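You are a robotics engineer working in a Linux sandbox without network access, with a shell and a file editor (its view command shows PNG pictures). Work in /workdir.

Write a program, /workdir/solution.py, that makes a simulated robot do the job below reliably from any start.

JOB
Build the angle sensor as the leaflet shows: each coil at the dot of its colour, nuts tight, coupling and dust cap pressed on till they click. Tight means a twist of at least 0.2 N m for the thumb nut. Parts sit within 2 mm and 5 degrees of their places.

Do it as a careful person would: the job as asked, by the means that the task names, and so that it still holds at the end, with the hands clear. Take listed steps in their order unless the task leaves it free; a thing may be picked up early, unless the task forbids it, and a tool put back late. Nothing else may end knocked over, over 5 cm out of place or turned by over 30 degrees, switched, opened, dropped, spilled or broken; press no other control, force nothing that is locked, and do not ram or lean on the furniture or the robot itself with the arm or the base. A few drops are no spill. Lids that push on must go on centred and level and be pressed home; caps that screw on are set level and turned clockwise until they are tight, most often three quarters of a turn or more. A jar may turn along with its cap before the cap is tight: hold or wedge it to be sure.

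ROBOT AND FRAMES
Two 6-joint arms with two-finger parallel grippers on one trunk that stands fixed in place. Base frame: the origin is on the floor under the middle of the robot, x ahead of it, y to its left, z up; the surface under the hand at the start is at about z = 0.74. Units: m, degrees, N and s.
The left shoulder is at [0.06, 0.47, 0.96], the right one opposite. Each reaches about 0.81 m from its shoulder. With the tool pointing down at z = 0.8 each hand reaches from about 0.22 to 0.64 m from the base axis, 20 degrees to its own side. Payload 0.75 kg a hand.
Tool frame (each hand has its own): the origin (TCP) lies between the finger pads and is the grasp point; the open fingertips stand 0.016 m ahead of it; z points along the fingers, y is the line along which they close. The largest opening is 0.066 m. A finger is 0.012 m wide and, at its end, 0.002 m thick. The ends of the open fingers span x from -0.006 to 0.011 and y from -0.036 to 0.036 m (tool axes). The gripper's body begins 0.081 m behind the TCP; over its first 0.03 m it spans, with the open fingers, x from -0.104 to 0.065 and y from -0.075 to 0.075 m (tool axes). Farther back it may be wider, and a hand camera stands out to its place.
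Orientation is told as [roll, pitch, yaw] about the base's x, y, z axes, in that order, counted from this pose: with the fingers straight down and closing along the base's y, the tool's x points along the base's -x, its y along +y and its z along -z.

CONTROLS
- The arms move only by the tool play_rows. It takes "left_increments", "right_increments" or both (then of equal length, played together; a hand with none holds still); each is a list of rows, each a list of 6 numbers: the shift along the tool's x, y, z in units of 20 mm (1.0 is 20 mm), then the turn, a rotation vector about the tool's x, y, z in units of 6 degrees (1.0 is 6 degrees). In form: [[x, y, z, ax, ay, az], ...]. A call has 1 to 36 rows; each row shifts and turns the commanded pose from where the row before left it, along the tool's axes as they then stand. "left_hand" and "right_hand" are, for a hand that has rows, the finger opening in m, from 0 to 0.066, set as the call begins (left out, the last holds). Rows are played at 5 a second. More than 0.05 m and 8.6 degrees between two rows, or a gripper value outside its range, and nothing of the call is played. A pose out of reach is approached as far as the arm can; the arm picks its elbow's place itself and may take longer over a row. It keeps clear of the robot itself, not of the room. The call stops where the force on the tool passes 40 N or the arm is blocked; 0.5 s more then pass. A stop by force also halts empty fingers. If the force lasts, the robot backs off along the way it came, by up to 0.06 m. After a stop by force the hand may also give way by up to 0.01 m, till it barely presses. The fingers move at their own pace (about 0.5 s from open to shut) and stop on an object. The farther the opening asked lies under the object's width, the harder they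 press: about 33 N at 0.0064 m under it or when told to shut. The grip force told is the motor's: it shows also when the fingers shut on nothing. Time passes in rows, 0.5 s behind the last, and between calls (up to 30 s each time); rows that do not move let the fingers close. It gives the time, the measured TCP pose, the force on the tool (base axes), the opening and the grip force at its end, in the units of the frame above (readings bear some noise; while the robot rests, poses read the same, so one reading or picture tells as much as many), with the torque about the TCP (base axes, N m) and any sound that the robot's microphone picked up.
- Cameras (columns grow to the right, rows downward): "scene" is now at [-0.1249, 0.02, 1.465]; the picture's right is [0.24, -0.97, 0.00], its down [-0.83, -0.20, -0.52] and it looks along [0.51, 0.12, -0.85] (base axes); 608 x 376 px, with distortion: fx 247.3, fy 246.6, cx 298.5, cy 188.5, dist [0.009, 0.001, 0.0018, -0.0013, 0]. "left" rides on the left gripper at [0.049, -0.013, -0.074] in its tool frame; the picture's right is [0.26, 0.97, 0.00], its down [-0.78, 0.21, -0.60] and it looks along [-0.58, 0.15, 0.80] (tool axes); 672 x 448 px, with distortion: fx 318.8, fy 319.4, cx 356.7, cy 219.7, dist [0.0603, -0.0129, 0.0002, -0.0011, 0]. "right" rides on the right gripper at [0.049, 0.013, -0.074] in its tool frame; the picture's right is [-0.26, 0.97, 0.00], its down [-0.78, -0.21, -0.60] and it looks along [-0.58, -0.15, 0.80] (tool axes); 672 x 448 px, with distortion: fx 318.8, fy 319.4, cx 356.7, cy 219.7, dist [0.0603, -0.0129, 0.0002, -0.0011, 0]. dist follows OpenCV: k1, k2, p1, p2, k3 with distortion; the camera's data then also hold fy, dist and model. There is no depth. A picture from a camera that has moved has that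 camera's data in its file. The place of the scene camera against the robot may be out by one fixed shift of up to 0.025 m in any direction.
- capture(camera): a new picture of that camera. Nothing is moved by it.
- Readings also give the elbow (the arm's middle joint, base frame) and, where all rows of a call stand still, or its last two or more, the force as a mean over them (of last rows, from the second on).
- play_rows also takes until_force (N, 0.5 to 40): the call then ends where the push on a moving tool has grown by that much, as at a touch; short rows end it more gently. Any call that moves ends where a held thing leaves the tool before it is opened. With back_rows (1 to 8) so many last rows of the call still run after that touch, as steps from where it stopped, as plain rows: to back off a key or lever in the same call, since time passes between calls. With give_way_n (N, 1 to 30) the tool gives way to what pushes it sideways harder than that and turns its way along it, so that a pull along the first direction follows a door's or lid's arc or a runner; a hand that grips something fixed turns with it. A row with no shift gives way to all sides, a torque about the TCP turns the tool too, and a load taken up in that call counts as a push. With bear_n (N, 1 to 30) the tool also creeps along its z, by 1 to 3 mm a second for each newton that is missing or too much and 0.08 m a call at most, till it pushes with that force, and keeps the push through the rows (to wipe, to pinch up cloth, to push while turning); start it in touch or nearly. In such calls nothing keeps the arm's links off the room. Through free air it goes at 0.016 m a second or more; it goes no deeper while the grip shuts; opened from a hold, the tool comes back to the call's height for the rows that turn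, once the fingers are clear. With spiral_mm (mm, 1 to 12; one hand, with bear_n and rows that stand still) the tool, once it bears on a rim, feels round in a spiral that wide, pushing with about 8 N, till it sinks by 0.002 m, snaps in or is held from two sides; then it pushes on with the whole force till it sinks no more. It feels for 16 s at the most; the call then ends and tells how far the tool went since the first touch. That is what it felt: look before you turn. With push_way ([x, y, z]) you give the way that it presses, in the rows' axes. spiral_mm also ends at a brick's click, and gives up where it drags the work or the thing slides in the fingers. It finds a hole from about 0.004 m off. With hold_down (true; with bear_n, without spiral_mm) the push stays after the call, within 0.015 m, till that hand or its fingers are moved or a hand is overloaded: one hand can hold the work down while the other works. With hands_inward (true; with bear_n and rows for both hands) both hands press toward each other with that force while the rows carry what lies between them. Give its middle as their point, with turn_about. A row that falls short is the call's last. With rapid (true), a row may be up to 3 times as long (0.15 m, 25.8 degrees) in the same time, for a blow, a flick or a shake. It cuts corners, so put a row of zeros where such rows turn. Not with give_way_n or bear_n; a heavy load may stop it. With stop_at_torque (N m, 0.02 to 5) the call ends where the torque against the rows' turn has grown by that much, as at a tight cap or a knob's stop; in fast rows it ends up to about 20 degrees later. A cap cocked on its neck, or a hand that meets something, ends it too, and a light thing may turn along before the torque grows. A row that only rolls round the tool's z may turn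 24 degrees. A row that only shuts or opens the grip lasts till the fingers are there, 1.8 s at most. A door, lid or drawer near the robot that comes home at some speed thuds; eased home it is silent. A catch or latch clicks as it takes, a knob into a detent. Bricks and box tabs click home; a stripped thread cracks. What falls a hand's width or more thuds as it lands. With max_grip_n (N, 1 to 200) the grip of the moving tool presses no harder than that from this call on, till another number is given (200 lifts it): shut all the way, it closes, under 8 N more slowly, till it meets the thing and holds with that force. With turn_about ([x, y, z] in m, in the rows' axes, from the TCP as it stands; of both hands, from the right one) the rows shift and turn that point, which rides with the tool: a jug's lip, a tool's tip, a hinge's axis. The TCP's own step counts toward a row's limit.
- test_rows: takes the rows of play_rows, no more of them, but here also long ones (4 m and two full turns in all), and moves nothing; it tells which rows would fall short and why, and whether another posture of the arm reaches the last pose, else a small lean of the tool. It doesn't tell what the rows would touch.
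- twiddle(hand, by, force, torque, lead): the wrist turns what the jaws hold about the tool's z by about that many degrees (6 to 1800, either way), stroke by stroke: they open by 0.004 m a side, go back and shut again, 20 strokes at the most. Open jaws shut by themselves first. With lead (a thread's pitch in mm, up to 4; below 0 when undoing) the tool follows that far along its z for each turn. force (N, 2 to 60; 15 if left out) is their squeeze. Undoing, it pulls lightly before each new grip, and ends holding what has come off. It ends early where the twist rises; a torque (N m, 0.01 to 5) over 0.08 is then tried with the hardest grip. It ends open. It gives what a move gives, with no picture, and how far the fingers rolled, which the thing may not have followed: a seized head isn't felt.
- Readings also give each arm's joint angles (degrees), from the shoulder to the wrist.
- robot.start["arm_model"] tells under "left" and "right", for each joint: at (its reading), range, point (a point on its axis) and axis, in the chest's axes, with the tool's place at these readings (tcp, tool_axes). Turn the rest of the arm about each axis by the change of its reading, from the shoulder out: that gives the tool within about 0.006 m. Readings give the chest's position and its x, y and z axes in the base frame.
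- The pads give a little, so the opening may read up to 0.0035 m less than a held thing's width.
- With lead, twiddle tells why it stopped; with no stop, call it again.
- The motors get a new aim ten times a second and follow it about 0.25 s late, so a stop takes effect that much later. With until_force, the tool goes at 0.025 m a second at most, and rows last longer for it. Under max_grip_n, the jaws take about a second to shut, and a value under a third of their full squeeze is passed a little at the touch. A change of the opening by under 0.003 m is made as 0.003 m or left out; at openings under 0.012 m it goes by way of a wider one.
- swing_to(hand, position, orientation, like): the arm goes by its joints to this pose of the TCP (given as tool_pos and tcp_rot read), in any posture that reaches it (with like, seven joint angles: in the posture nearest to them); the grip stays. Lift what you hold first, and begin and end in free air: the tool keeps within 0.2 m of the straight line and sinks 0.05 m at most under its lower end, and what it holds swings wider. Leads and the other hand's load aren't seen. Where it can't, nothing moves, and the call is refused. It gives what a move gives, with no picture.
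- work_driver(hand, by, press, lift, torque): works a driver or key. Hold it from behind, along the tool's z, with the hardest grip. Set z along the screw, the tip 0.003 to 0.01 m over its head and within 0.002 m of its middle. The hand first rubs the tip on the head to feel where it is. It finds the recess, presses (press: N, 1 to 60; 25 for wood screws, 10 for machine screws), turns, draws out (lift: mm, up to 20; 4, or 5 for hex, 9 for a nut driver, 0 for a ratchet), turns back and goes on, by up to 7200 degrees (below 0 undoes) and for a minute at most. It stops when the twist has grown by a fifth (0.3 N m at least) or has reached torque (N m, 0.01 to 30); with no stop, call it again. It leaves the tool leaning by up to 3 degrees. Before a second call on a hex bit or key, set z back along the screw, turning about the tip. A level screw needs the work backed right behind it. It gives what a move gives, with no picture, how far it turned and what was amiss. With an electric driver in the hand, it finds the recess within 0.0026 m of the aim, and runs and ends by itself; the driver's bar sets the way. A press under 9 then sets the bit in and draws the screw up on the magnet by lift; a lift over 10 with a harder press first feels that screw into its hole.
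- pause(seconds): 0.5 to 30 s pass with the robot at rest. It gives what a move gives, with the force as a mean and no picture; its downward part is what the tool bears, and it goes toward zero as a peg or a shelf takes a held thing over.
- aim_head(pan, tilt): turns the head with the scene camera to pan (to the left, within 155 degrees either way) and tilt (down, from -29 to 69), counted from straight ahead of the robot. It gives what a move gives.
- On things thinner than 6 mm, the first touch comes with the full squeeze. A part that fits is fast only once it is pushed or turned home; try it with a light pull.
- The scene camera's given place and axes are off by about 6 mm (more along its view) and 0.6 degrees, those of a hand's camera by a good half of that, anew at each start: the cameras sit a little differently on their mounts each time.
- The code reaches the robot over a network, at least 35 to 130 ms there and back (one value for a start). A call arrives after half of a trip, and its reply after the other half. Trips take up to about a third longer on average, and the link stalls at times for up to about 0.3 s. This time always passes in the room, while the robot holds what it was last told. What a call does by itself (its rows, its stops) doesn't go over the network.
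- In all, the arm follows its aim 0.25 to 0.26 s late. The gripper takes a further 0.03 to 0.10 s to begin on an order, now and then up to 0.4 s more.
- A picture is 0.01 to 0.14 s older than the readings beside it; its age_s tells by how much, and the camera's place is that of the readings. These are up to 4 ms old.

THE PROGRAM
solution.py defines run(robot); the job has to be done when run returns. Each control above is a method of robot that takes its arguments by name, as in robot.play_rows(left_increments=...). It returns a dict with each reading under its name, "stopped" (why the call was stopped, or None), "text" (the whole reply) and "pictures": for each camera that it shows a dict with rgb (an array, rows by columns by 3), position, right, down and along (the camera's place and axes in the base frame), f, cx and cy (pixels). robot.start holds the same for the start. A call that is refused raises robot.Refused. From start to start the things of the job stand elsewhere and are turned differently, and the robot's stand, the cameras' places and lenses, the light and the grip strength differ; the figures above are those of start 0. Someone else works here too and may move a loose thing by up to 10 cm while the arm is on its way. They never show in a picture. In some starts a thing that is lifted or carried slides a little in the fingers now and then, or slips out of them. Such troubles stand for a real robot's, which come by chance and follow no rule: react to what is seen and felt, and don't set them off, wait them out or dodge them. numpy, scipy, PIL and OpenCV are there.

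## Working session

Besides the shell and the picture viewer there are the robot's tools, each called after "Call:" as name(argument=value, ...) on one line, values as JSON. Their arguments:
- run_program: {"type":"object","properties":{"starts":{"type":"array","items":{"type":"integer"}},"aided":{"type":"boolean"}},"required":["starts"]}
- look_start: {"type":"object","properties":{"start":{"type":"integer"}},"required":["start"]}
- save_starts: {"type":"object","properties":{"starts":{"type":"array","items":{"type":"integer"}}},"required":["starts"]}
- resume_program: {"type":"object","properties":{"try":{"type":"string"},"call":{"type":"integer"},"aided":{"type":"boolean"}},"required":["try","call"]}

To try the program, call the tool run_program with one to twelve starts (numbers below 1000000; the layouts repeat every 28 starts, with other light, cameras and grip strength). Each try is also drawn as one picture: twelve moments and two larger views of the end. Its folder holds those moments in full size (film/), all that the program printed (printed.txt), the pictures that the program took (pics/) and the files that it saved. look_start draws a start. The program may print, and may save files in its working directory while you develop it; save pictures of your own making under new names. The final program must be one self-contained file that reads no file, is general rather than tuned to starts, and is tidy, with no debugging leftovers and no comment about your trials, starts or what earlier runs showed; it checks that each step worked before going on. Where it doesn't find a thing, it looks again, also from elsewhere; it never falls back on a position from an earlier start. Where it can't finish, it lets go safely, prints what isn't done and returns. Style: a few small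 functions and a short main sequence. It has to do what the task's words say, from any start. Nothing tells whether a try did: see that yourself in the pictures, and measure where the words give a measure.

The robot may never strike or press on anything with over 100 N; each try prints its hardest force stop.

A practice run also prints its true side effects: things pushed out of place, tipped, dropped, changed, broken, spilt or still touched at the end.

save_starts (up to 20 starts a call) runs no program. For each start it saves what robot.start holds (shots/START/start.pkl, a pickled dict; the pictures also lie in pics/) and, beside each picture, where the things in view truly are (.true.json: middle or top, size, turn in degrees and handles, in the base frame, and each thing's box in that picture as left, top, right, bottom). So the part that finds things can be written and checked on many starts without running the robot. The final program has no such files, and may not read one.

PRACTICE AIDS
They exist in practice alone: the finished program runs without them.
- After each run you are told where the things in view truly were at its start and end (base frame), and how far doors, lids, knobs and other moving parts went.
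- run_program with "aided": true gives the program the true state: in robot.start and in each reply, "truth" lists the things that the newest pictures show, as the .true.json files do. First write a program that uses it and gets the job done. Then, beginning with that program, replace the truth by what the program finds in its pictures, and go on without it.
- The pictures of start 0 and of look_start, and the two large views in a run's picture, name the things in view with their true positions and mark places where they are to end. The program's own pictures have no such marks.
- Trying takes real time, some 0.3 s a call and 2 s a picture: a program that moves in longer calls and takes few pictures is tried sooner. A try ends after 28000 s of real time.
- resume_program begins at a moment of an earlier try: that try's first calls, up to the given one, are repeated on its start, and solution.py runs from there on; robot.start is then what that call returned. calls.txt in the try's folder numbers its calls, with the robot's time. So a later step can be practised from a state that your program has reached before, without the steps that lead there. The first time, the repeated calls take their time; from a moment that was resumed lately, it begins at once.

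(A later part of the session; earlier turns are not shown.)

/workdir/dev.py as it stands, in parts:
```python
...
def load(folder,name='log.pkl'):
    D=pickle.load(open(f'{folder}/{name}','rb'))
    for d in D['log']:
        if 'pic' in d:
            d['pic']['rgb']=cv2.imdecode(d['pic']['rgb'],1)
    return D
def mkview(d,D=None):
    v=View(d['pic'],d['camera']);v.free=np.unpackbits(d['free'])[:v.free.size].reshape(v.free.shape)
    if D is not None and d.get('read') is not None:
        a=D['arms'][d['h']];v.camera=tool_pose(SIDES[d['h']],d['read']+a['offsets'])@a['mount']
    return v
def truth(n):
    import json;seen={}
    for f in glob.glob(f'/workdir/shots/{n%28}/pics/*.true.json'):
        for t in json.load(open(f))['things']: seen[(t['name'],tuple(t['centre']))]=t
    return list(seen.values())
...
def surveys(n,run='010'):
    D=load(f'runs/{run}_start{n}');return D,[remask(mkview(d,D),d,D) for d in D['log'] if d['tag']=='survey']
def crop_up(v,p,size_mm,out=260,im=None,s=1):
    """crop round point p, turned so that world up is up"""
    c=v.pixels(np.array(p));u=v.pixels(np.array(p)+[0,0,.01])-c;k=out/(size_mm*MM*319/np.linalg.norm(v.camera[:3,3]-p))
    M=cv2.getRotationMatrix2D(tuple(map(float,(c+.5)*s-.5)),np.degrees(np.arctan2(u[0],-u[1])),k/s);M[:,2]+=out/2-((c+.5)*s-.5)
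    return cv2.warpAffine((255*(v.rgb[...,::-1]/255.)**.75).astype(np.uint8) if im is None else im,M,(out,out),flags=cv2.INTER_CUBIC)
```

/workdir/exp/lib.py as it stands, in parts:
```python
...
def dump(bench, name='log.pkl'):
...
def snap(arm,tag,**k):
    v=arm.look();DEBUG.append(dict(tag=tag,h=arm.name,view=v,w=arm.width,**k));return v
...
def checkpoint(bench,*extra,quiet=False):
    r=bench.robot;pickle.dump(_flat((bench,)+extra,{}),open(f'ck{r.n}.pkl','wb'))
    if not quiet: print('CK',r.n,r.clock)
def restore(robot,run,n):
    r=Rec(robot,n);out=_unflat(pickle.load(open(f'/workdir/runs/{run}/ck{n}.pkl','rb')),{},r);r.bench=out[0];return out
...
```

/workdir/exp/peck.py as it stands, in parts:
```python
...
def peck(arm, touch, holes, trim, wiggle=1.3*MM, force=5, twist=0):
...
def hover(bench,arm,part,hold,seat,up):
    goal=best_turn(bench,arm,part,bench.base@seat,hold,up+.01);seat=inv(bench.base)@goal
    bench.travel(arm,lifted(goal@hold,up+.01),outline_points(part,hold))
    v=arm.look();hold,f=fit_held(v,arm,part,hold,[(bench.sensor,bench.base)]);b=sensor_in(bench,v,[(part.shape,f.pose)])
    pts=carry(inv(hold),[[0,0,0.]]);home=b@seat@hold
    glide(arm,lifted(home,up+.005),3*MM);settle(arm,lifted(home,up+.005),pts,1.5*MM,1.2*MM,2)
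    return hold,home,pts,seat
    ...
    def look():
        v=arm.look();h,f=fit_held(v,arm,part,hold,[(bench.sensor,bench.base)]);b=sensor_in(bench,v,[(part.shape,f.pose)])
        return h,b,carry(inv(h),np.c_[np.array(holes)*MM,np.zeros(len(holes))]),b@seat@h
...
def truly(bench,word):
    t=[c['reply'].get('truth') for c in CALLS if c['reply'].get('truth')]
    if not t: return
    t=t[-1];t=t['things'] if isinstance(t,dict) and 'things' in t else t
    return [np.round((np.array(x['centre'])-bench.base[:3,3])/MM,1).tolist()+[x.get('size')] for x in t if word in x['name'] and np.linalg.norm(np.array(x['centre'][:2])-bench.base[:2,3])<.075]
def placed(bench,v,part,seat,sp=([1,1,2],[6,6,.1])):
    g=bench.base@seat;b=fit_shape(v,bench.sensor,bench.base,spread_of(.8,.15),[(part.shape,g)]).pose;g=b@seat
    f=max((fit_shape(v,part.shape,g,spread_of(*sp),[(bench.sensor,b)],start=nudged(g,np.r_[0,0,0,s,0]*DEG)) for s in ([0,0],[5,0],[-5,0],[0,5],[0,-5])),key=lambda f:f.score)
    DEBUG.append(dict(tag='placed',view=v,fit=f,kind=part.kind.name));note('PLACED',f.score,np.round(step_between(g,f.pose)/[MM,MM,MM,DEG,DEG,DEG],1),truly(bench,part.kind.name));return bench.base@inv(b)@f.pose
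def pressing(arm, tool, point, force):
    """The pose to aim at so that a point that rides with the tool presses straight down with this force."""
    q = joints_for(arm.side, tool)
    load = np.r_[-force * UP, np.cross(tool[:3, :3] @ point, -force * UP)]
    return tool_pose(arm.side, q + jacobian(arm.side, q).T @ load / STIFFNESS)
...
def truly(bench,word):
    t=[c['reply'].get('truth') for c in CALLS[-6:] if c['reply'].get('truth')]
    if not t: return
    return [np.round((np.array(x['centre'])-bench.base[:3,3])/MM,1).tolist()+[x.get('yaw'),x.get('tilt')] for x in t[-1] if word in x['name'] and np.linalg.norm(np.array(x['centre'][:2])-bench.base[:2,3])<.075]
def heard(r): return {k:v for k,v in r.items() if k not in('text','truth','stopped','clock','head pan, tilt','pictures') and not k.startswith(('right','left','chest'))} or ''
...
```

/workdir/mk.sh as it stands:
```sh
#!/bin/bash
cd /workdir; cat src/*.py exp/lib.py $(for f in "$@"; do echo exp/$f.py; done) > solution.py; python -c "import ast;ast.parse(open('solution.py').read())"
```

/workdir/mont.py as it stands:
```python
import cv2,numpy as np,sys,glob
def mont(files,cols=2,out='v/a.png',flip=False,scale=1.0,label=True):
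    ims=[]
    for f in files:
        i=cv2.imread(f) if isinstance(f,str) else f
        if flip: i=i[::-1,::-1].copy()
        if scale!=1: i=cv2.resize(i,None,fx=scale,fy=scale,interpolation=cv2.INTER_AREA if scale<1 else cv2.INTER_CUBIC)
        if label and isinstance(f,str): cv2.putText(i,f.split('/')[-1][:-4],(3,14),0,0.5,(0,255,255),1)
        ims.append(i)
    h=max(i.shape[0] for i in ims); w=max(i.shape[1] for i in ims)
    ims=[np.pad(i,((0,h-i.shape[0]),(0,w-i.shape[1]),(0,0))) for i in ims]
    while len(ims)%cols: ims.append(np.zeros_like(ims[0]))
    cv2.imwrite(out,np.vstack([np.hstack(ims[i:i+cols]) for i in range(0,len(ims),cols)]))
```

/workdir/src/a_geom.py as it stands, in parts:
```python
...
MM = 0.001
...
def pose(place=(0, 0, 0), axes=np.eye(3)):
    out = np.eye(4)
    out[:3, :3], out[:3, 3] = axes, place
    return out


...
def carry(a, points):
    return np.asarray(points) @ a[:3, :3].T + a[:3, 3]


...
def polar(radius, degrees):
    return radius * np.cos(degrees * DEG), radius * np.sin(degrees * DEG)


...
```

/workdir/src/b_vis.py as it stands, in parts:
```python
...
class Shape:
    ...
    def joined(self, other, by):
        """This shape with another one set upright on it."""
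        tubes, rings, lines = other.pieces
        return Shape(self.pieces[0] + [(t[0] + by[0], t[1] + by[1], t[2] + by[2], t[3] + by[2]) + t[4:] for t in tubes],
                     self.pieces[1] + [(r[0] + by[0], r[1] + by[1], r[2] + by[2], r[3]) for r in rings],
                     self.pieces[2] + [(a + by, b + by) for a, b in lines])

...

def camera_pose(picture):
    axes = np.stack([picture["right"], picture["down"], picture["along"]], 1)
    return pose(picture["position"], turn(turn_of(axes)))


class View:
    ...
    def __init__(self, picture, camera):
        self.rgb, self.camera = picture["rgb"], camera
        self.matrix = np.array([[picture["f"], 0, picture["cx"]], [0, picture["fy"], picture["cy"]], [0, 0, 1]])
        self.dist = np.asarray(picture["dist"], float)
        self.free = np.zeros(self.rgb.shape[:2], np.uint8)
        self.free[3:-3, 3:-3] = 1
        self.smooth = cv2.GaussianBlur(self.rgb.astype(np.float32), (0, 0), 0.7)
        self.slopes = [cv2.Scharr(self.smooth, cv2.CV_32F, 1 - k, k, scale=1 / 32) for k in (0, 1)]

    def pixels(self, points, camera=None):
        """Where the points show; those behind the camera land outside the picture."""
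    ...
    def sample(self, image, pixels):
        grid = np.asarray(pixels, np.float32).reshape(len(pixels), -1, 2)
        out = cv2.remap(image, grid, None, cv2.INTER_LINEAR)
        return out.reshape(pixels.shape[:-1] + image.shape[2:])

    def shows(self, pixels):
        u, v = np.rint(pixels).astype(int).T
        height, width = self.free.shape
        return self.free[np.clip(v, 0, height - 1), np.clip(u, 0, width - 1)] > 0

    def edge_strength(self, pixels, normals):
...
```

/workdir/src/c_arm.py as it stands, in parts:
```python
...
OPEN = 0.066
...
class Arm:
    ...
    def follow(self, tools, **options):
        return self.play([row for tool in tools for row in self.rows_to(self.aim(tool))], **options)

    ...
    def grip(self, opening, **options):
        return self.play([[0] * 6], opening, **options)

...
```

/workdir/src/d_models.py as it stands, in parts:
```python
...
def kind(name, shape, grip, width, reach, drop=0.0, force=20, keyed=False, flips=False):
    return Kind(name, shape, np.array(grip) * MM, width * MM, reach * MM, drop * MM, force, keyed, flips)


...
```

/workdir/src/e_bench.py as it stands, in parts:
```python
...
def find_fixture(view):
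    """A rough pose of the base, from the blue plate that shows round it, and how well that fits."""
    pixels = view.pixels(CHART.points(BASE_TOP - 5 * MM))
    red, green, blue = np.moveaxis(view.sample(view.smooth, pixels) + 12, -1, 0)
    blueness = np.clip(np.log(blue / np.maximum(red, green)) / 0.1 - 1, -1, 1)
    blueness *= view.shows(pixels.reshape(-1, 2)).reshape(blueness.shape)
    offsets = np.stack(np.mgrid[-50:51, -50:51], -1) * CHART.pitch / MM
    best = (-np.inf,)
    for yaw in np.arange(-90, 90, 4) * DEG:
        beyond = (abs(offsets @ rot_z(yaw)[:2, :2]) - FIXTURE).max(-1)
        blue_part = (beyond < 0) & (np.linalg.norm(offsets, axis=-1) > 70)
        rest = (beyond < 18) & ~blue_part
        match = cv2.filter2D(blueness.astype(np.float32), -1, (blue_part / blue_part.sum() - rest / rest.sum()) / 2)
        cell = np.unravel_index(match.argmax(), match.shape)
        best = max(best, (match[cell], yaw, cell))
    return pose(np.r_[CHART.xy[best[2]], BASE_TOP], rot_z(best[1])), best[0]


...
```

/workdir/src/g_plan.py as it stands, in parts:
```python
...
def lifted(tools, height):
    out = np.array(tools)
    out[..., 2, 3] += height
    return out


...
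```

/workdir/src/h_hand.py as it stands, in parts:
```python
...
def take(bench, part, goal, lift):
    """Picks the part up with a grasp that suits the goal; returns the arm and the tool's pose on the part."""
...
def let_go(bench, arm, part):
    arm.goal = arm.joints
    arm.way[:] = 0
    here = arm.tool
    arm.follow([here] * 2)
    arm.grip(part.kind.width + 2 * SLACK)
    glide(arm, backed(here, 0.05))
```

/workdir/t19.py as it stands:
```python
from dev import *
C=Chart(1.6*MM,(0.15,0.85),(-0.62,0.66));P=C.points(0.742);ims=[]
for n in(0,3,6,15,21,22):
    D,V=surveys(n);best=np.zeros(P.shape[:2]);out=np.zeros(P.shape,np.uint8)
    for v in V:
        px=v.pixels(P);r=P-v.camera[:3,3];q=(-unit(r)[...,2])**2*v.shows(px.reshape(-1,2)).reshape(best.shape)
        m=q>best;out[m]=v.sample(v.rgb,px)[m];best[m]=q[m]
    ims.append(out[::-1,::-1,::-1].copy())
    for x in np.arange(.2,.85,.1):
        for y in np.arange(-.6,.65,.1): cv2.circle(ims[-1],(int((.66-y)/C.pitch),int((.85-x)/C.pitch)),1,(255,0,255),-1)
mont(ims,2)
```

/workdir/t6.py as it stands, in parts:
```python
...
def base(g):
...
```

```bash
cd /workdir && cat > exp/e16.py <<'E'
def run(robot):
    bench,arm,part,hold,home,pts,seat,a,z=restore(robot,'033_start0',434);P=bench.parts
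    try:
        let_go(bench,arm,part);bench.sensor=bench.sensor.joined(part.shape,seat[:3,3])
        for part,at,z in ((P[17],(-45,0),53),(P[18],(0,0),69)):
            part.kind=part.kind._replace(force=40)
            arm,hold=take(bench,part,bench.base@pose(np.r_[at,z]*MM),.03)
            hold,home,pts,seat=hover(bench,arm,part,hold,pose(np.r_[at,z]*MM),.011)
            def state(tag):
                r=arm.reply;snap(arm,'s');note(tag,np.round((carry(arm.tool,pts)[0]-bench.base[:3,3])/MM,1),np.round(r[arm.name+'_ft_force']),truly(bench,part.kind.name),heard(r))
            checkpoint(bench,arm,part,hold,home,pts,seat)
            trim=np.zeros(6)
            for i in range(6):
                step,dz=peck(arm,lifted(home,.011),pts,trim);state('peck');trim-=.4*step*[1,1,0,0,0,0]
                if dz.mean()<-2*MM: break
            for F in (5,10,15,20,25,30):
                zz=(carry(arm.tool,pts)-carry(home,pts))[0,2]
                arm.follow([pressing(arm,lifted(home,zz),pts[0],F)]*3);state(F)
            let_go(bench,arm,part);arm.grip(OPEN);placed(bench,arm.look(),part,seat);bench.sensor=bench.sensor.joined(part.shape,seat[:3,3])
        checkpoint(bench)
    except Mishap: pass
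    finally: dump(bench)
__n=note
def note(*a):
    if a[0] not in('gripped','sensor'): __n(*a)
E
./mk.sh peck e16
```

```text
(no output)
```

Call:
resume_program(try="033_start0", call=434, aided=true)

```text
start 0: the program ran to its end; ended at 758 s after 75 calls; force stops 0; side effects: none; picture: runs/034_start0/film.png
truly, at the start (base frame, m): coil middle [0.328, 0.26, 0.759], turned 67.0 degrees; coil middle [0.262, 0.366, 0.753], turned -124.0 degrees; coil middle [0.266, 0.177, 0.759], turned -90.0 degrees; coil middle [0.418, 0.148, 0.753], turned 80.0 degrees; coil middle [0.247, 0.225, 0.753], turned 107.0 degrees; coil middle [0.317, 0.411, 0.753], turned -1.0 degrees; ball bearing middle [0.517, -0.137, 0.745], turned -89.0 degrees; ball bearing middle [0.573, -0.11, 0.745], turned 113.0 degrees; magnet shaft middle [0.578, 0.025, 0.779], turned -77.0 degrees; spacer middle [0.544, 0.114, 0.759], turned -112.0 degrees; spacer middle [0.472, -0.169, 0.759], turned 136.0 degrees; spacer middle [0.612, 0.326, 0.759], turned 155.0 degrees; round circuit board middle [0.302, -0.296, 0.763], turned -155.0 degrees; end plate middle [0.491, -0.318, 0.751], turned 96.0 degrees; thumb nut middle [0.273, 0.082, 0.747], turned -62.0 degrees; thumb nut middle [0.241, 0.006, 0.747], turned -85.0 degrees
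truly, at the end (base frame, m): coil middle [0.328, 0.26, 0.759], turned 67.0 degrees; coil middle [0.262, 0.366, 0.753], turned -124.0 degrees; coil middle [0.266, 0.177, 0.759], turned -90.0 degrees; coil middle [0.418, 0.148, 0.753], turned 80.0 degrees; coil middle [0.247, 0.225, 0.753], turned 107.0 degrees; coil middle [0.317, 0.411, 0.753], turned -1.0 degrees; ball bearing middle [0.42, 0.0, 0.821], turned 177.0 degrees; round circuit board middle [0.419, -0.001, 0.811], turned -90.0 degrees; end plate middle [0.42, -0.001, 0.811], turned -90.0 degrees; thumb nut middle [0.39, 0.052, 0.819], turned 151.0 degrees; thumb nut middle [0.241, 0.006, 0.747], turned -85.0 degrees; thumb nut middle [0.248, -0.043, 0.747], turned -32.0 degrees; shaft coupling middle [0.42, 0.0, 0.838], turned -136.0 degrees; dust cap middle [0.374, -0.001, 0.821], turned -80.0 degrees; angle sensor housing middle [0.42, 0.0, 0.785], turned -90.0 degrees; leaflet middle [0.755, -0.008, 0.873], turned -98.0 degrees
take dust cap right 0.09 0.0
loose 0.79 72 [-0.1, 0.0, 0.05, 0.14, -0.7, 0.02]
held 0.85 41 [-0.94, -0.2, 0.48, -0.29, 2.58, 0.04]
held 0.73 41 [0.15, 0.03, -0.01, -0.3, 0.58, 0.03]
CK 452 688.6
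peck [-45.6, 0.3, 58.3] [6.0, 11.0, -0.0] [[-45.1, -0.3, 66.0, -79.0, 2]] 
5 [-45.3, 0.7, 54.7] [4.0, 6.0, 6.0] [[-45.1, -0.3, 62.0, -79.0, 3]] 
10 [-45.3, 0.8, 54.2] [1.0, 2.0, 12.0] [[-45.1, -0.3, 62.0, -79.0, 3]] 
15 [-45.4, 0.7, 53.3] [-3.0, -5.0, 14.0] [[-45.1, -0.3, 61.0, -79.0, 1]] {'heard': 'snap'}
20 [-45.4, 0.9, 53.2] [-2.0, -4.0, 23.0] [[-45.1, -0.3, 61.0, -79.0, 1]] 
25 [-45.4, 1.0, 52.4] [3.0, 7.0, 26.0] [[-45.1, -0.3, 61.0, -80.0, 1]] 
30 [-45.4, 1.0, 51.9] [1.0, 1.0, 29.0] [[-45.1, -0.3, 61.0, -80.0, 1]] 
PLACED 0.86 [-0.5, -0.5, 0.9, -2.5, 2.7, -0.0] [[-45.1, -0.3, 61.0, -80.0, 0]]
take coupling right 0.09 6.0
loose 0.9 83 [-0.34, -0.35, 0.19, 0.22, -0.26, 0.01]
held 0.89 48 [0.08, 0.37, 0.9, 0.19, 2.4, -0.06]
held 0.85 49 [-0.12, 0.04, 0.24, -0.04, 0.04, 0.01]
CK 484 732.1
peck [0.6, -0.3, 79.4] [3.0, 3.0, 3.0] [[0.9, -1.3, 88.0, -136.0, 3]] 
peck [-0.2, -0.4, 77.9] [9.0, 13.0, 1.0] [[-0.1, -1.3, 86.0, -136.0, 3]] 
peck [-0.5, -0.8, 79.1] [8.0, 13.0, 3.0] [[-0.1, -1.3, 88.0, -136.0, 3]] 
peck [-0.9, -0.1, 77.9] [3.0, 5.0, 0.0] [[-0.1, -0.3, 87.0, -136.0, 3]] 
5 [-0.1, 0.2, 76.0] [-2.0, -2.0, 6.0] [[-0.1, -0.3, 85.0, -136.0, 3]] 
10 [0.1, 0.7, 74.7] [-0.0, 2.0, 10.0] [[0.9, -0.3, 83.0, -136.0, 3]] 
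15 [0.3, 0.8, 73.6] [5.0, 6.0, 16.0] [[0.9, -0.3, 82.0, -136.0, 3]] 
20 [-0.3, -0.1, 68.6] [4.0, 6.0, 18.0] [[-0.1, -0.3, 78.0, -136.0, 2]] {'heard': 'snap'}
25 [0.4, 1.0, 68.2] [7.0, 9.0, 28.0] [[0.9, 0.7, 78.0, -136.0, 0]] 
30 [0.1, 0.7, 68.1] [1.0, 2.0, 28.0] [[0.9, -0.3, 78.0, -136.0, 0]] 
PLACED 0.88 [0.2, 0.5, 0.2, -0.3, 1.3, -0.0] [[0.9, 0.7, 78.0, -136.0, 0]]
CK 509 None
```

```bash
cd /workdir && cat exp/e5.py; python t19.py; python - <<'E'
from dev import *
for n in range(28):
    T=truth(n);print(n,[(t['name'][:8],t['centre'],t['size'],t['yaw'],t.get('tilt')) for t in T if t['name'] in('leaflet',)][:1],sorted({t['name'] for t in T}-{'coil','ball bearing','spacer','magnet shaft','round circuit board','end plate','thumb nut','shaft coupling','dust cap','angle sensor housing','leaflet'}))
E
```

```text
def run(robot):
    bench=Bench(robot)
    try:
        for a in bench.arms: a.swing(parked(a))
        find_base(bench)
        print(np.round([d['fit'].score for d in DEBUG if d['tag']=='base'],2),bench.base[:2,3].round(4),round(yaw_of(bench.base)/DEG,2),round(DEBUG[0]['found'][1],2))
        last=None
        for arm,tool in survey_poses(bench,WORK_AREA):
            if last not in(None,arm): bench.park(last)
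            last=arm;bench.travel(arm,tool);DEBUG.append(dict(tag='survey',h=arm.name,view=arm.look(),w=arm.width))
        bench.park(last)
        for a in bench.arms:
            bench.travel(a,pose([0.33,-0.4*a.side,0.9],tool_axes(0.4*a.side,-20*DEG)[0]))
            for w in(.04,.026,.012,.066):
                a.grip(w);a.play([[0]*6]*2);DEBUG.append(dict(tag='finger',h=a.name,view=a.look(),w=a.width))
    finally: dump(bench)
0 [] []
1 [] []
2 [] []
3 [] []
4 [] []
5 [] []
6 [] []
7 [] []
8 [] []
9 [] []
10 [] []
11 [] []
12 [] []
13 [] []
14 [] []
15 [] []
16 [] []
17 [] []
18 [] []
19 [] []
20 [] []
21 [] []
22 [] []
23 [] []
24 [] []
25 [] []
26 [] []
27 [] []
```

View /workdir/v/a.png

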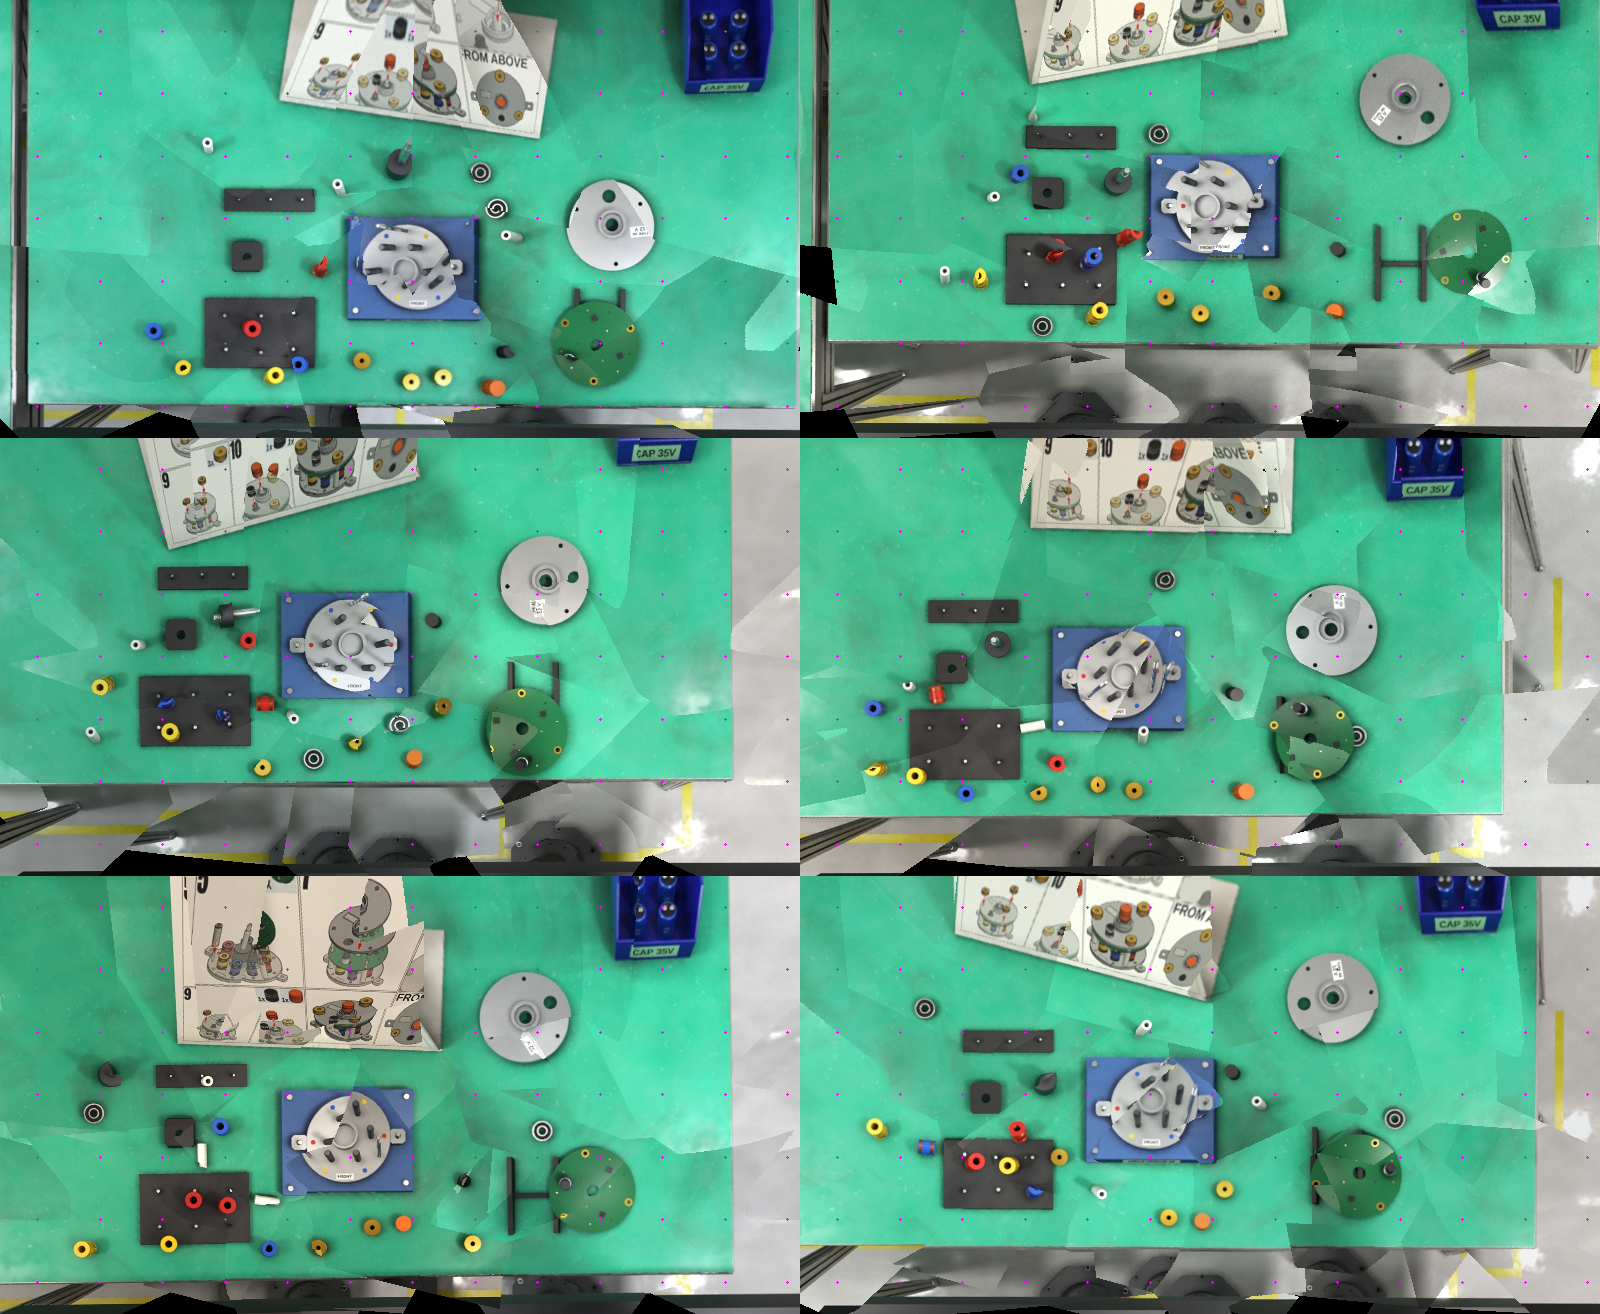

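```bash
cd /workdir && cat > t30.py <<'E'
from dev import *
ims=[]
order=['coil','spacer','magnet shaft','ball bearing','thumb nut','dust cap','shaft coupling']
for n in(3,6,15,21,22):
    D,V=surveys(n);T=truth(n);row=[]
    for name in order:
        for t in [t for t in T if t['name']==name]:
            p=np.array(t['centre']);ok=[v for v in V if v.shows(v.pixels(p+np.array([[0,0,0],[.02,0,0],[-.02,0,0],[0,.02,0],[0,-.02,0]]))).all()]
            ok.sort(key=lambda v:np.linalg.norm(v.camera[:3,3]-p))
            for v in ok[:1]: row.append(crop_up(v,p,90 if 'magnet' in name else 52,out=88))
    row+= [np.zeros((88,88,3),np.uint8)]*(18-len(row));ims+=row
    print(n,len(T),[(t['name'][:6],t['tilt']) for t in T if t['tilt']>1])
mont(ims,18)
E
python t30.py
```

```text
3 16 [('coil', 18)]
6 16 [('coil', 90), ('magnet', 90)]
15 16 [('coil', 90), ('spacer', 90)]
21 16 [('spacer', 90), ('spacer', 90), ('round ', 5)]
22 16 [('coil', 19), ('coil', 90), ('round ', 9), ('thumb ', 4)]
```

View /workdir/v/a.png

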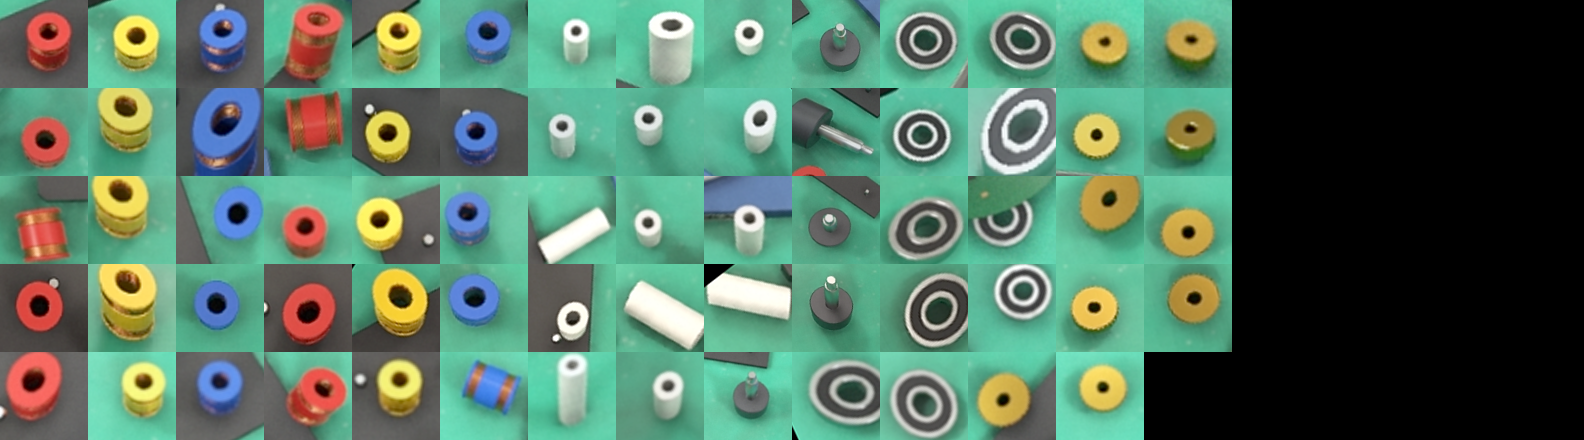

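```bash
cd /workdir && python - <<'E'
from dev import *
ims=[]
for n in(0,3,6,15,21,22):
    D=load(f'runs/010_start{n}');d=[d for d in D['log'] if d['tag']=='scene'][0];ims.append(d['pic']['rgb'][...,::-1].copy());print(d['camera'][:3,3])
mont(ims,3,scale=.85)
E
```

```text
[-0.11 -0.    1.48]
[-0.11  0.    1.48]
[-0.11 -0.    1.48]
[-0.11 -0.    1.48]
[-0.11 -0.    1.48]
[-0.11  0.    1.48]
```

View /workdir/v/a.png

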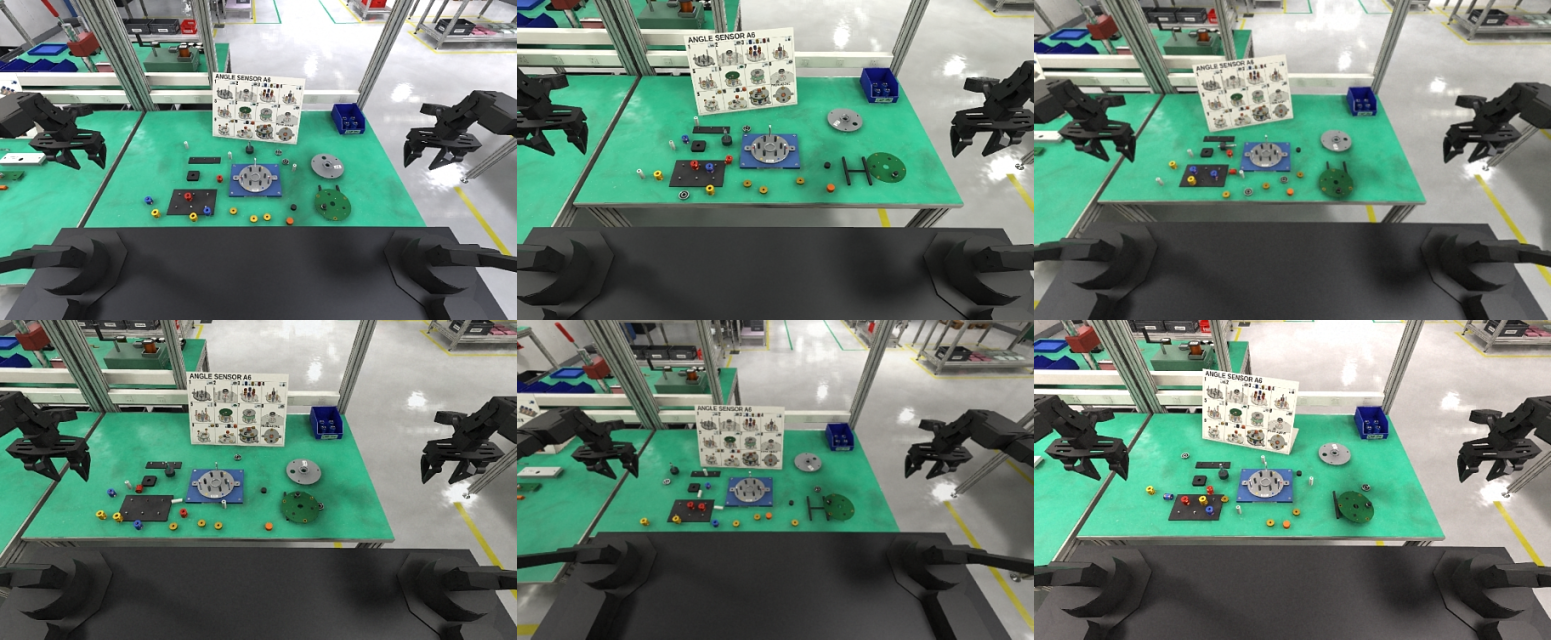

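```bash
cd /workdir && cat > t31.py <<'E'
from dev import *
D=load('runs/034_start0');print([t for c in D['calls'] for t in c['reply'].get('truth',[]) if t['name']=='leaflet'][:1])
from collections import defaultdict
S=defaultdict(list)
def ringpts(r,z): return np.array([[*polar(r,a),z] for a in range(0,360,30)])*MM
for n in(0,3,6,15,21,22):
    D,V=surveys(n);T=truth(n)
    for v in V:
        hsv=cv2.cvtColor(v.smooth/255,cv2.COLOR_RGB2HSV);g=(abs(hsv[...,0]-155)<20)&(hsv[...,1]>.35)&(v.free>0);ref=np.median(hsv[...,2][g])
        S['ref'].append([n,ref,np.median(hsv[...,0][g])]);hsv[...,2]/=ref;S['table']+=hsv[g][::500].tolist()
        def add(k,P):
            px=v.pixels(P)
            if v.shows(px).all():
                c=cv2.cvtColor(v.sample(v.smooth,px)[None]/255,cv2.COLOR_RGB2HSV)[0];c[:,2]/=ref;c[:,0]=(c[:,0]+30)%360-30;c=np.median(c,0)
                if k=='coil': k+=' r' if c[0]<20 else ' y' if c[0]<100 else ' b'
                S[k].append(c)
        for t in T:
            if t['tilt']>3: continue
            c=np.array(t['centre']);spec={'coil':(8.7,13),'spacer':(5.2,19),'magnet shaft':(13,-7),'ball bearing':(10.9,5),'thumb nut':(8,7),'dust cap':(5,7),'shaft coupling':(6,8),'round circuit board':(25,-11),'end plate':(32,1)}.get(t['name'])
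            if spec: add(t['name'],c+ringpts(*spec))
            if t['name']=='ball bearing': add('brg outer',c+ringpts(14.6,5))
        b=D['base'];add('tray',carry(b,np.array([-.105,.24,-.014])+ringpts(12,0)));add('fixture',carry(b,np.array([.0,.0,-.008])+ringpts(88,0))[[1,2,4,5,7,8,10,11]]);add('base',carry(b,ringpts(28,0)))
for k,a in S.items():
    a=np.array(a);print('%-20s'%k,len(a),*[np.percentile(a[:,i],[2,15,50,85,98]).round(2 if i else 0) for i in range(3)])
E
python t31.py
```

```text
[{'name': 'leaflet', 'centre': [0.755, -0.008, 0.873], 'size': [0.42, 0.193, 0.265], 'yaw': -98.0, 'tilt': 0, 'foot_top_z': [0.74, 1.005]}]
ref                  111 [ 0.  0. 15. 22. 22.] [0.62 0.68 0.75 0.8  0.86] [152.77 155.97 158.64 160.83 162.95]
table                22762 [143. 154. 158. 161. 164.] [0.42 0.54 0.62 0.67 0.71] [0.5  0.83 1.   1.06 1.14]
coil r               27 [ 1.  2.  3.  6. 12.] [0.64 0.69 0.74 0.76 0.78] [0.7  0.79 1.11 1.16 1.23]
coil y               35 [36. 46. 52. 58. 70.] [0.5  0.58 0.71 0.75 0.83] [0.54 0.85 1.11 1.34 1.4 ]
coil b               33 [162. 188. 221. 223. 224.] [0.47 0.55 0.67 0.69 0.72] [0.51 0.64 0.92 1.13 1.21]
spacer               62 [ 35. 101. 152. 164. 217.] [0.02 0.06 0.13 0.33 0.58] [0.45 0.86 1.01 1.13 1.29]
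tray                 17 [ 21.  24.  27. 152. 218.] [0.02 0.03 0.04 0.12 0.14] [0.29 0.31 0.36 0.4  0.54]
magnet shaft         19 [ 58. 116. 173. 218. 222.] [0.02 0.03 0.08 0.17 0.22] [0.33 0.36 0.42 0.49 0.56]
ball bearing         47 [ 59.  95. 143. 164. 201.] [0.02 0.04 0.07 0.28 0.38] [0.31 0.45 0.65 0.8  1.03]
thumb nut            28 [40. 42. 45. 55. 63.] [0.33 0.56 0.7  0.73 0.74] [0.7  0.85 1.   1.28 1.39]
base                 16 [ 35.  36.  66. 163. 210.] [0.01 0.03 0.05 0.09 0.1 ] [0.75 0.77 0.83 1.02 1.15]
brg outer            45 [115. 136. 150. 157. 160.] [0.06 0.11 0.22 0.48 0.58] [0.54 0.6  0.75 0.9  1.06]
end plate            16 [ 31.  52.  94. 190. 203.] [0.02 0.02 0.03 0.05 0.08] [0.74 0.79 0.87 0.95 0.99]
round circuit board  11 [134. 138. 142. 143. 145.] [0.32 0.47 0.59 0.67 0.7 ] [0.48 0.53 0.63 0.72 0.85]
fixture              4 [216. 216. 217. 217. 217.] [0.5  0.51 0.52 0.56 0.57] [0.87 0.88 0.91 0.93 0.94]
```

```bash
cd /workdir && python - <<'E'
import re
s=open('src/b_vis.py').read()
s=s.replace('''def camera_pose(picture):''','''OTHER, MAT, GREEN, DARK, PALE, RED, ORANGE, YELLOW, BLUE = range(9)


def colour_classes(rgb):
    """A colour class for each pixel; brightness and the hue of green are taken relative to the table's mat."""
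    hue, saturation, value = cv2.split(cv2.cvtColor(rgb / 255, cv2.COLOR_RGB2HSV))
    mat = (abs(hue - 160) < 12) & (saturation > 0.4)
    mat_hue, mat_value = (np.median(hue[mat]), np.median(value[mat])) if mat.mean() > 0.05 else (158, 0.75)
    grey = saturation < 0.27
    return np.select(
        [(value < 0.16) | grey & (value < 0.57 * mat_value), grey, abs(hue - mat_hue - 6) < 15, (hue > 95) & (hue < 160),
         (hue > 200) & (hue < 260), (hue < 12) | (hue > 335), hue < 33, hue < 75],
        [DARK, PALE, MAT, GREEN, BLUE, RED, ORANGE, YELLOW], OTHER).astype(np.uint8)


def camera_pose(picture):''')
s=s.replace('''        self.slopes = [cv2.Scharr(self.smooth, cv2.CV_32F, 1 - k, k, scale=1 / 32) for k in (0, 1)]
''','''        self.slopes = [cv2.Scharr(self.smooth, cv2.CV_32F, 1 - k, k, scale=1 / 32) for k in (0, 1)]
        self.classes = colour_classes(self.smooth)
''')
s=s.replace('''    def shows(self, pixels):
        u, v = np.rint(pixels).astype(int).T
        height, width = self.free.shape
        return self.free[np.clip(v, 0, height - 1), np.clip(u, 0, width - 1)] > 0
''','''    def cells(self, pixels):
        u, v = np.moveaxis(np.rint(pixels).astype(int), -1, 0)
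        return np.clip(v, 0, self.free.shape[0] - 1), np.clip(u, 0, self.free.shape[1] - 1)

    def shows(self, pixels):
        return self.free[self.cells(pixels)] > 0

    def colours(self, points):
        """The colour class in which each point shows, or -1 where the picture does not reach."""
        cells = self.cells(self.pixels(points))
        return np.where(self.free[cells] > 0, self.classes[cells].astype(int), -1)
''')
open('src/b_vis.py','w').write(s)
s=open('src/e_bench.py').read()
s=s.replace("blueness *= view.shows(pixels.reshape(-1, 2)).reshape(blueness.shape)","blueness *= view.shows(pixels)")
open('src/e_bench.py','w').write(s)
E
cat > t32.py <<'E'
from dev import *
PAL=np.array([(255,0,255),(150,200,120),(0,110,0),(20,20,20),(230,230,230),(0,0,255),(0,130,255),(0,240,240),(255,60,0)],np.uint8)
if __name__=='__main__':
  ims=[]
  for n,k in((0,3),(21,5),(22,14),(6,12)):
    D,V=surveys(n);v=V[k];ims+=[v.rgb[...,::-1].copy(),PAL[v.classes]]
  for n in (21,0):
    D=load(f'runs/010_start{n}');d=[d for d in D['log'] if d['tag']=='scene'][0];v=mkview(d);ims+=[v.rgb[...,::-1].copy(),PAL[v.classes]]
  mont(ims,4,scale=.6)
E
python t32.py
```

```text
(no output)
```

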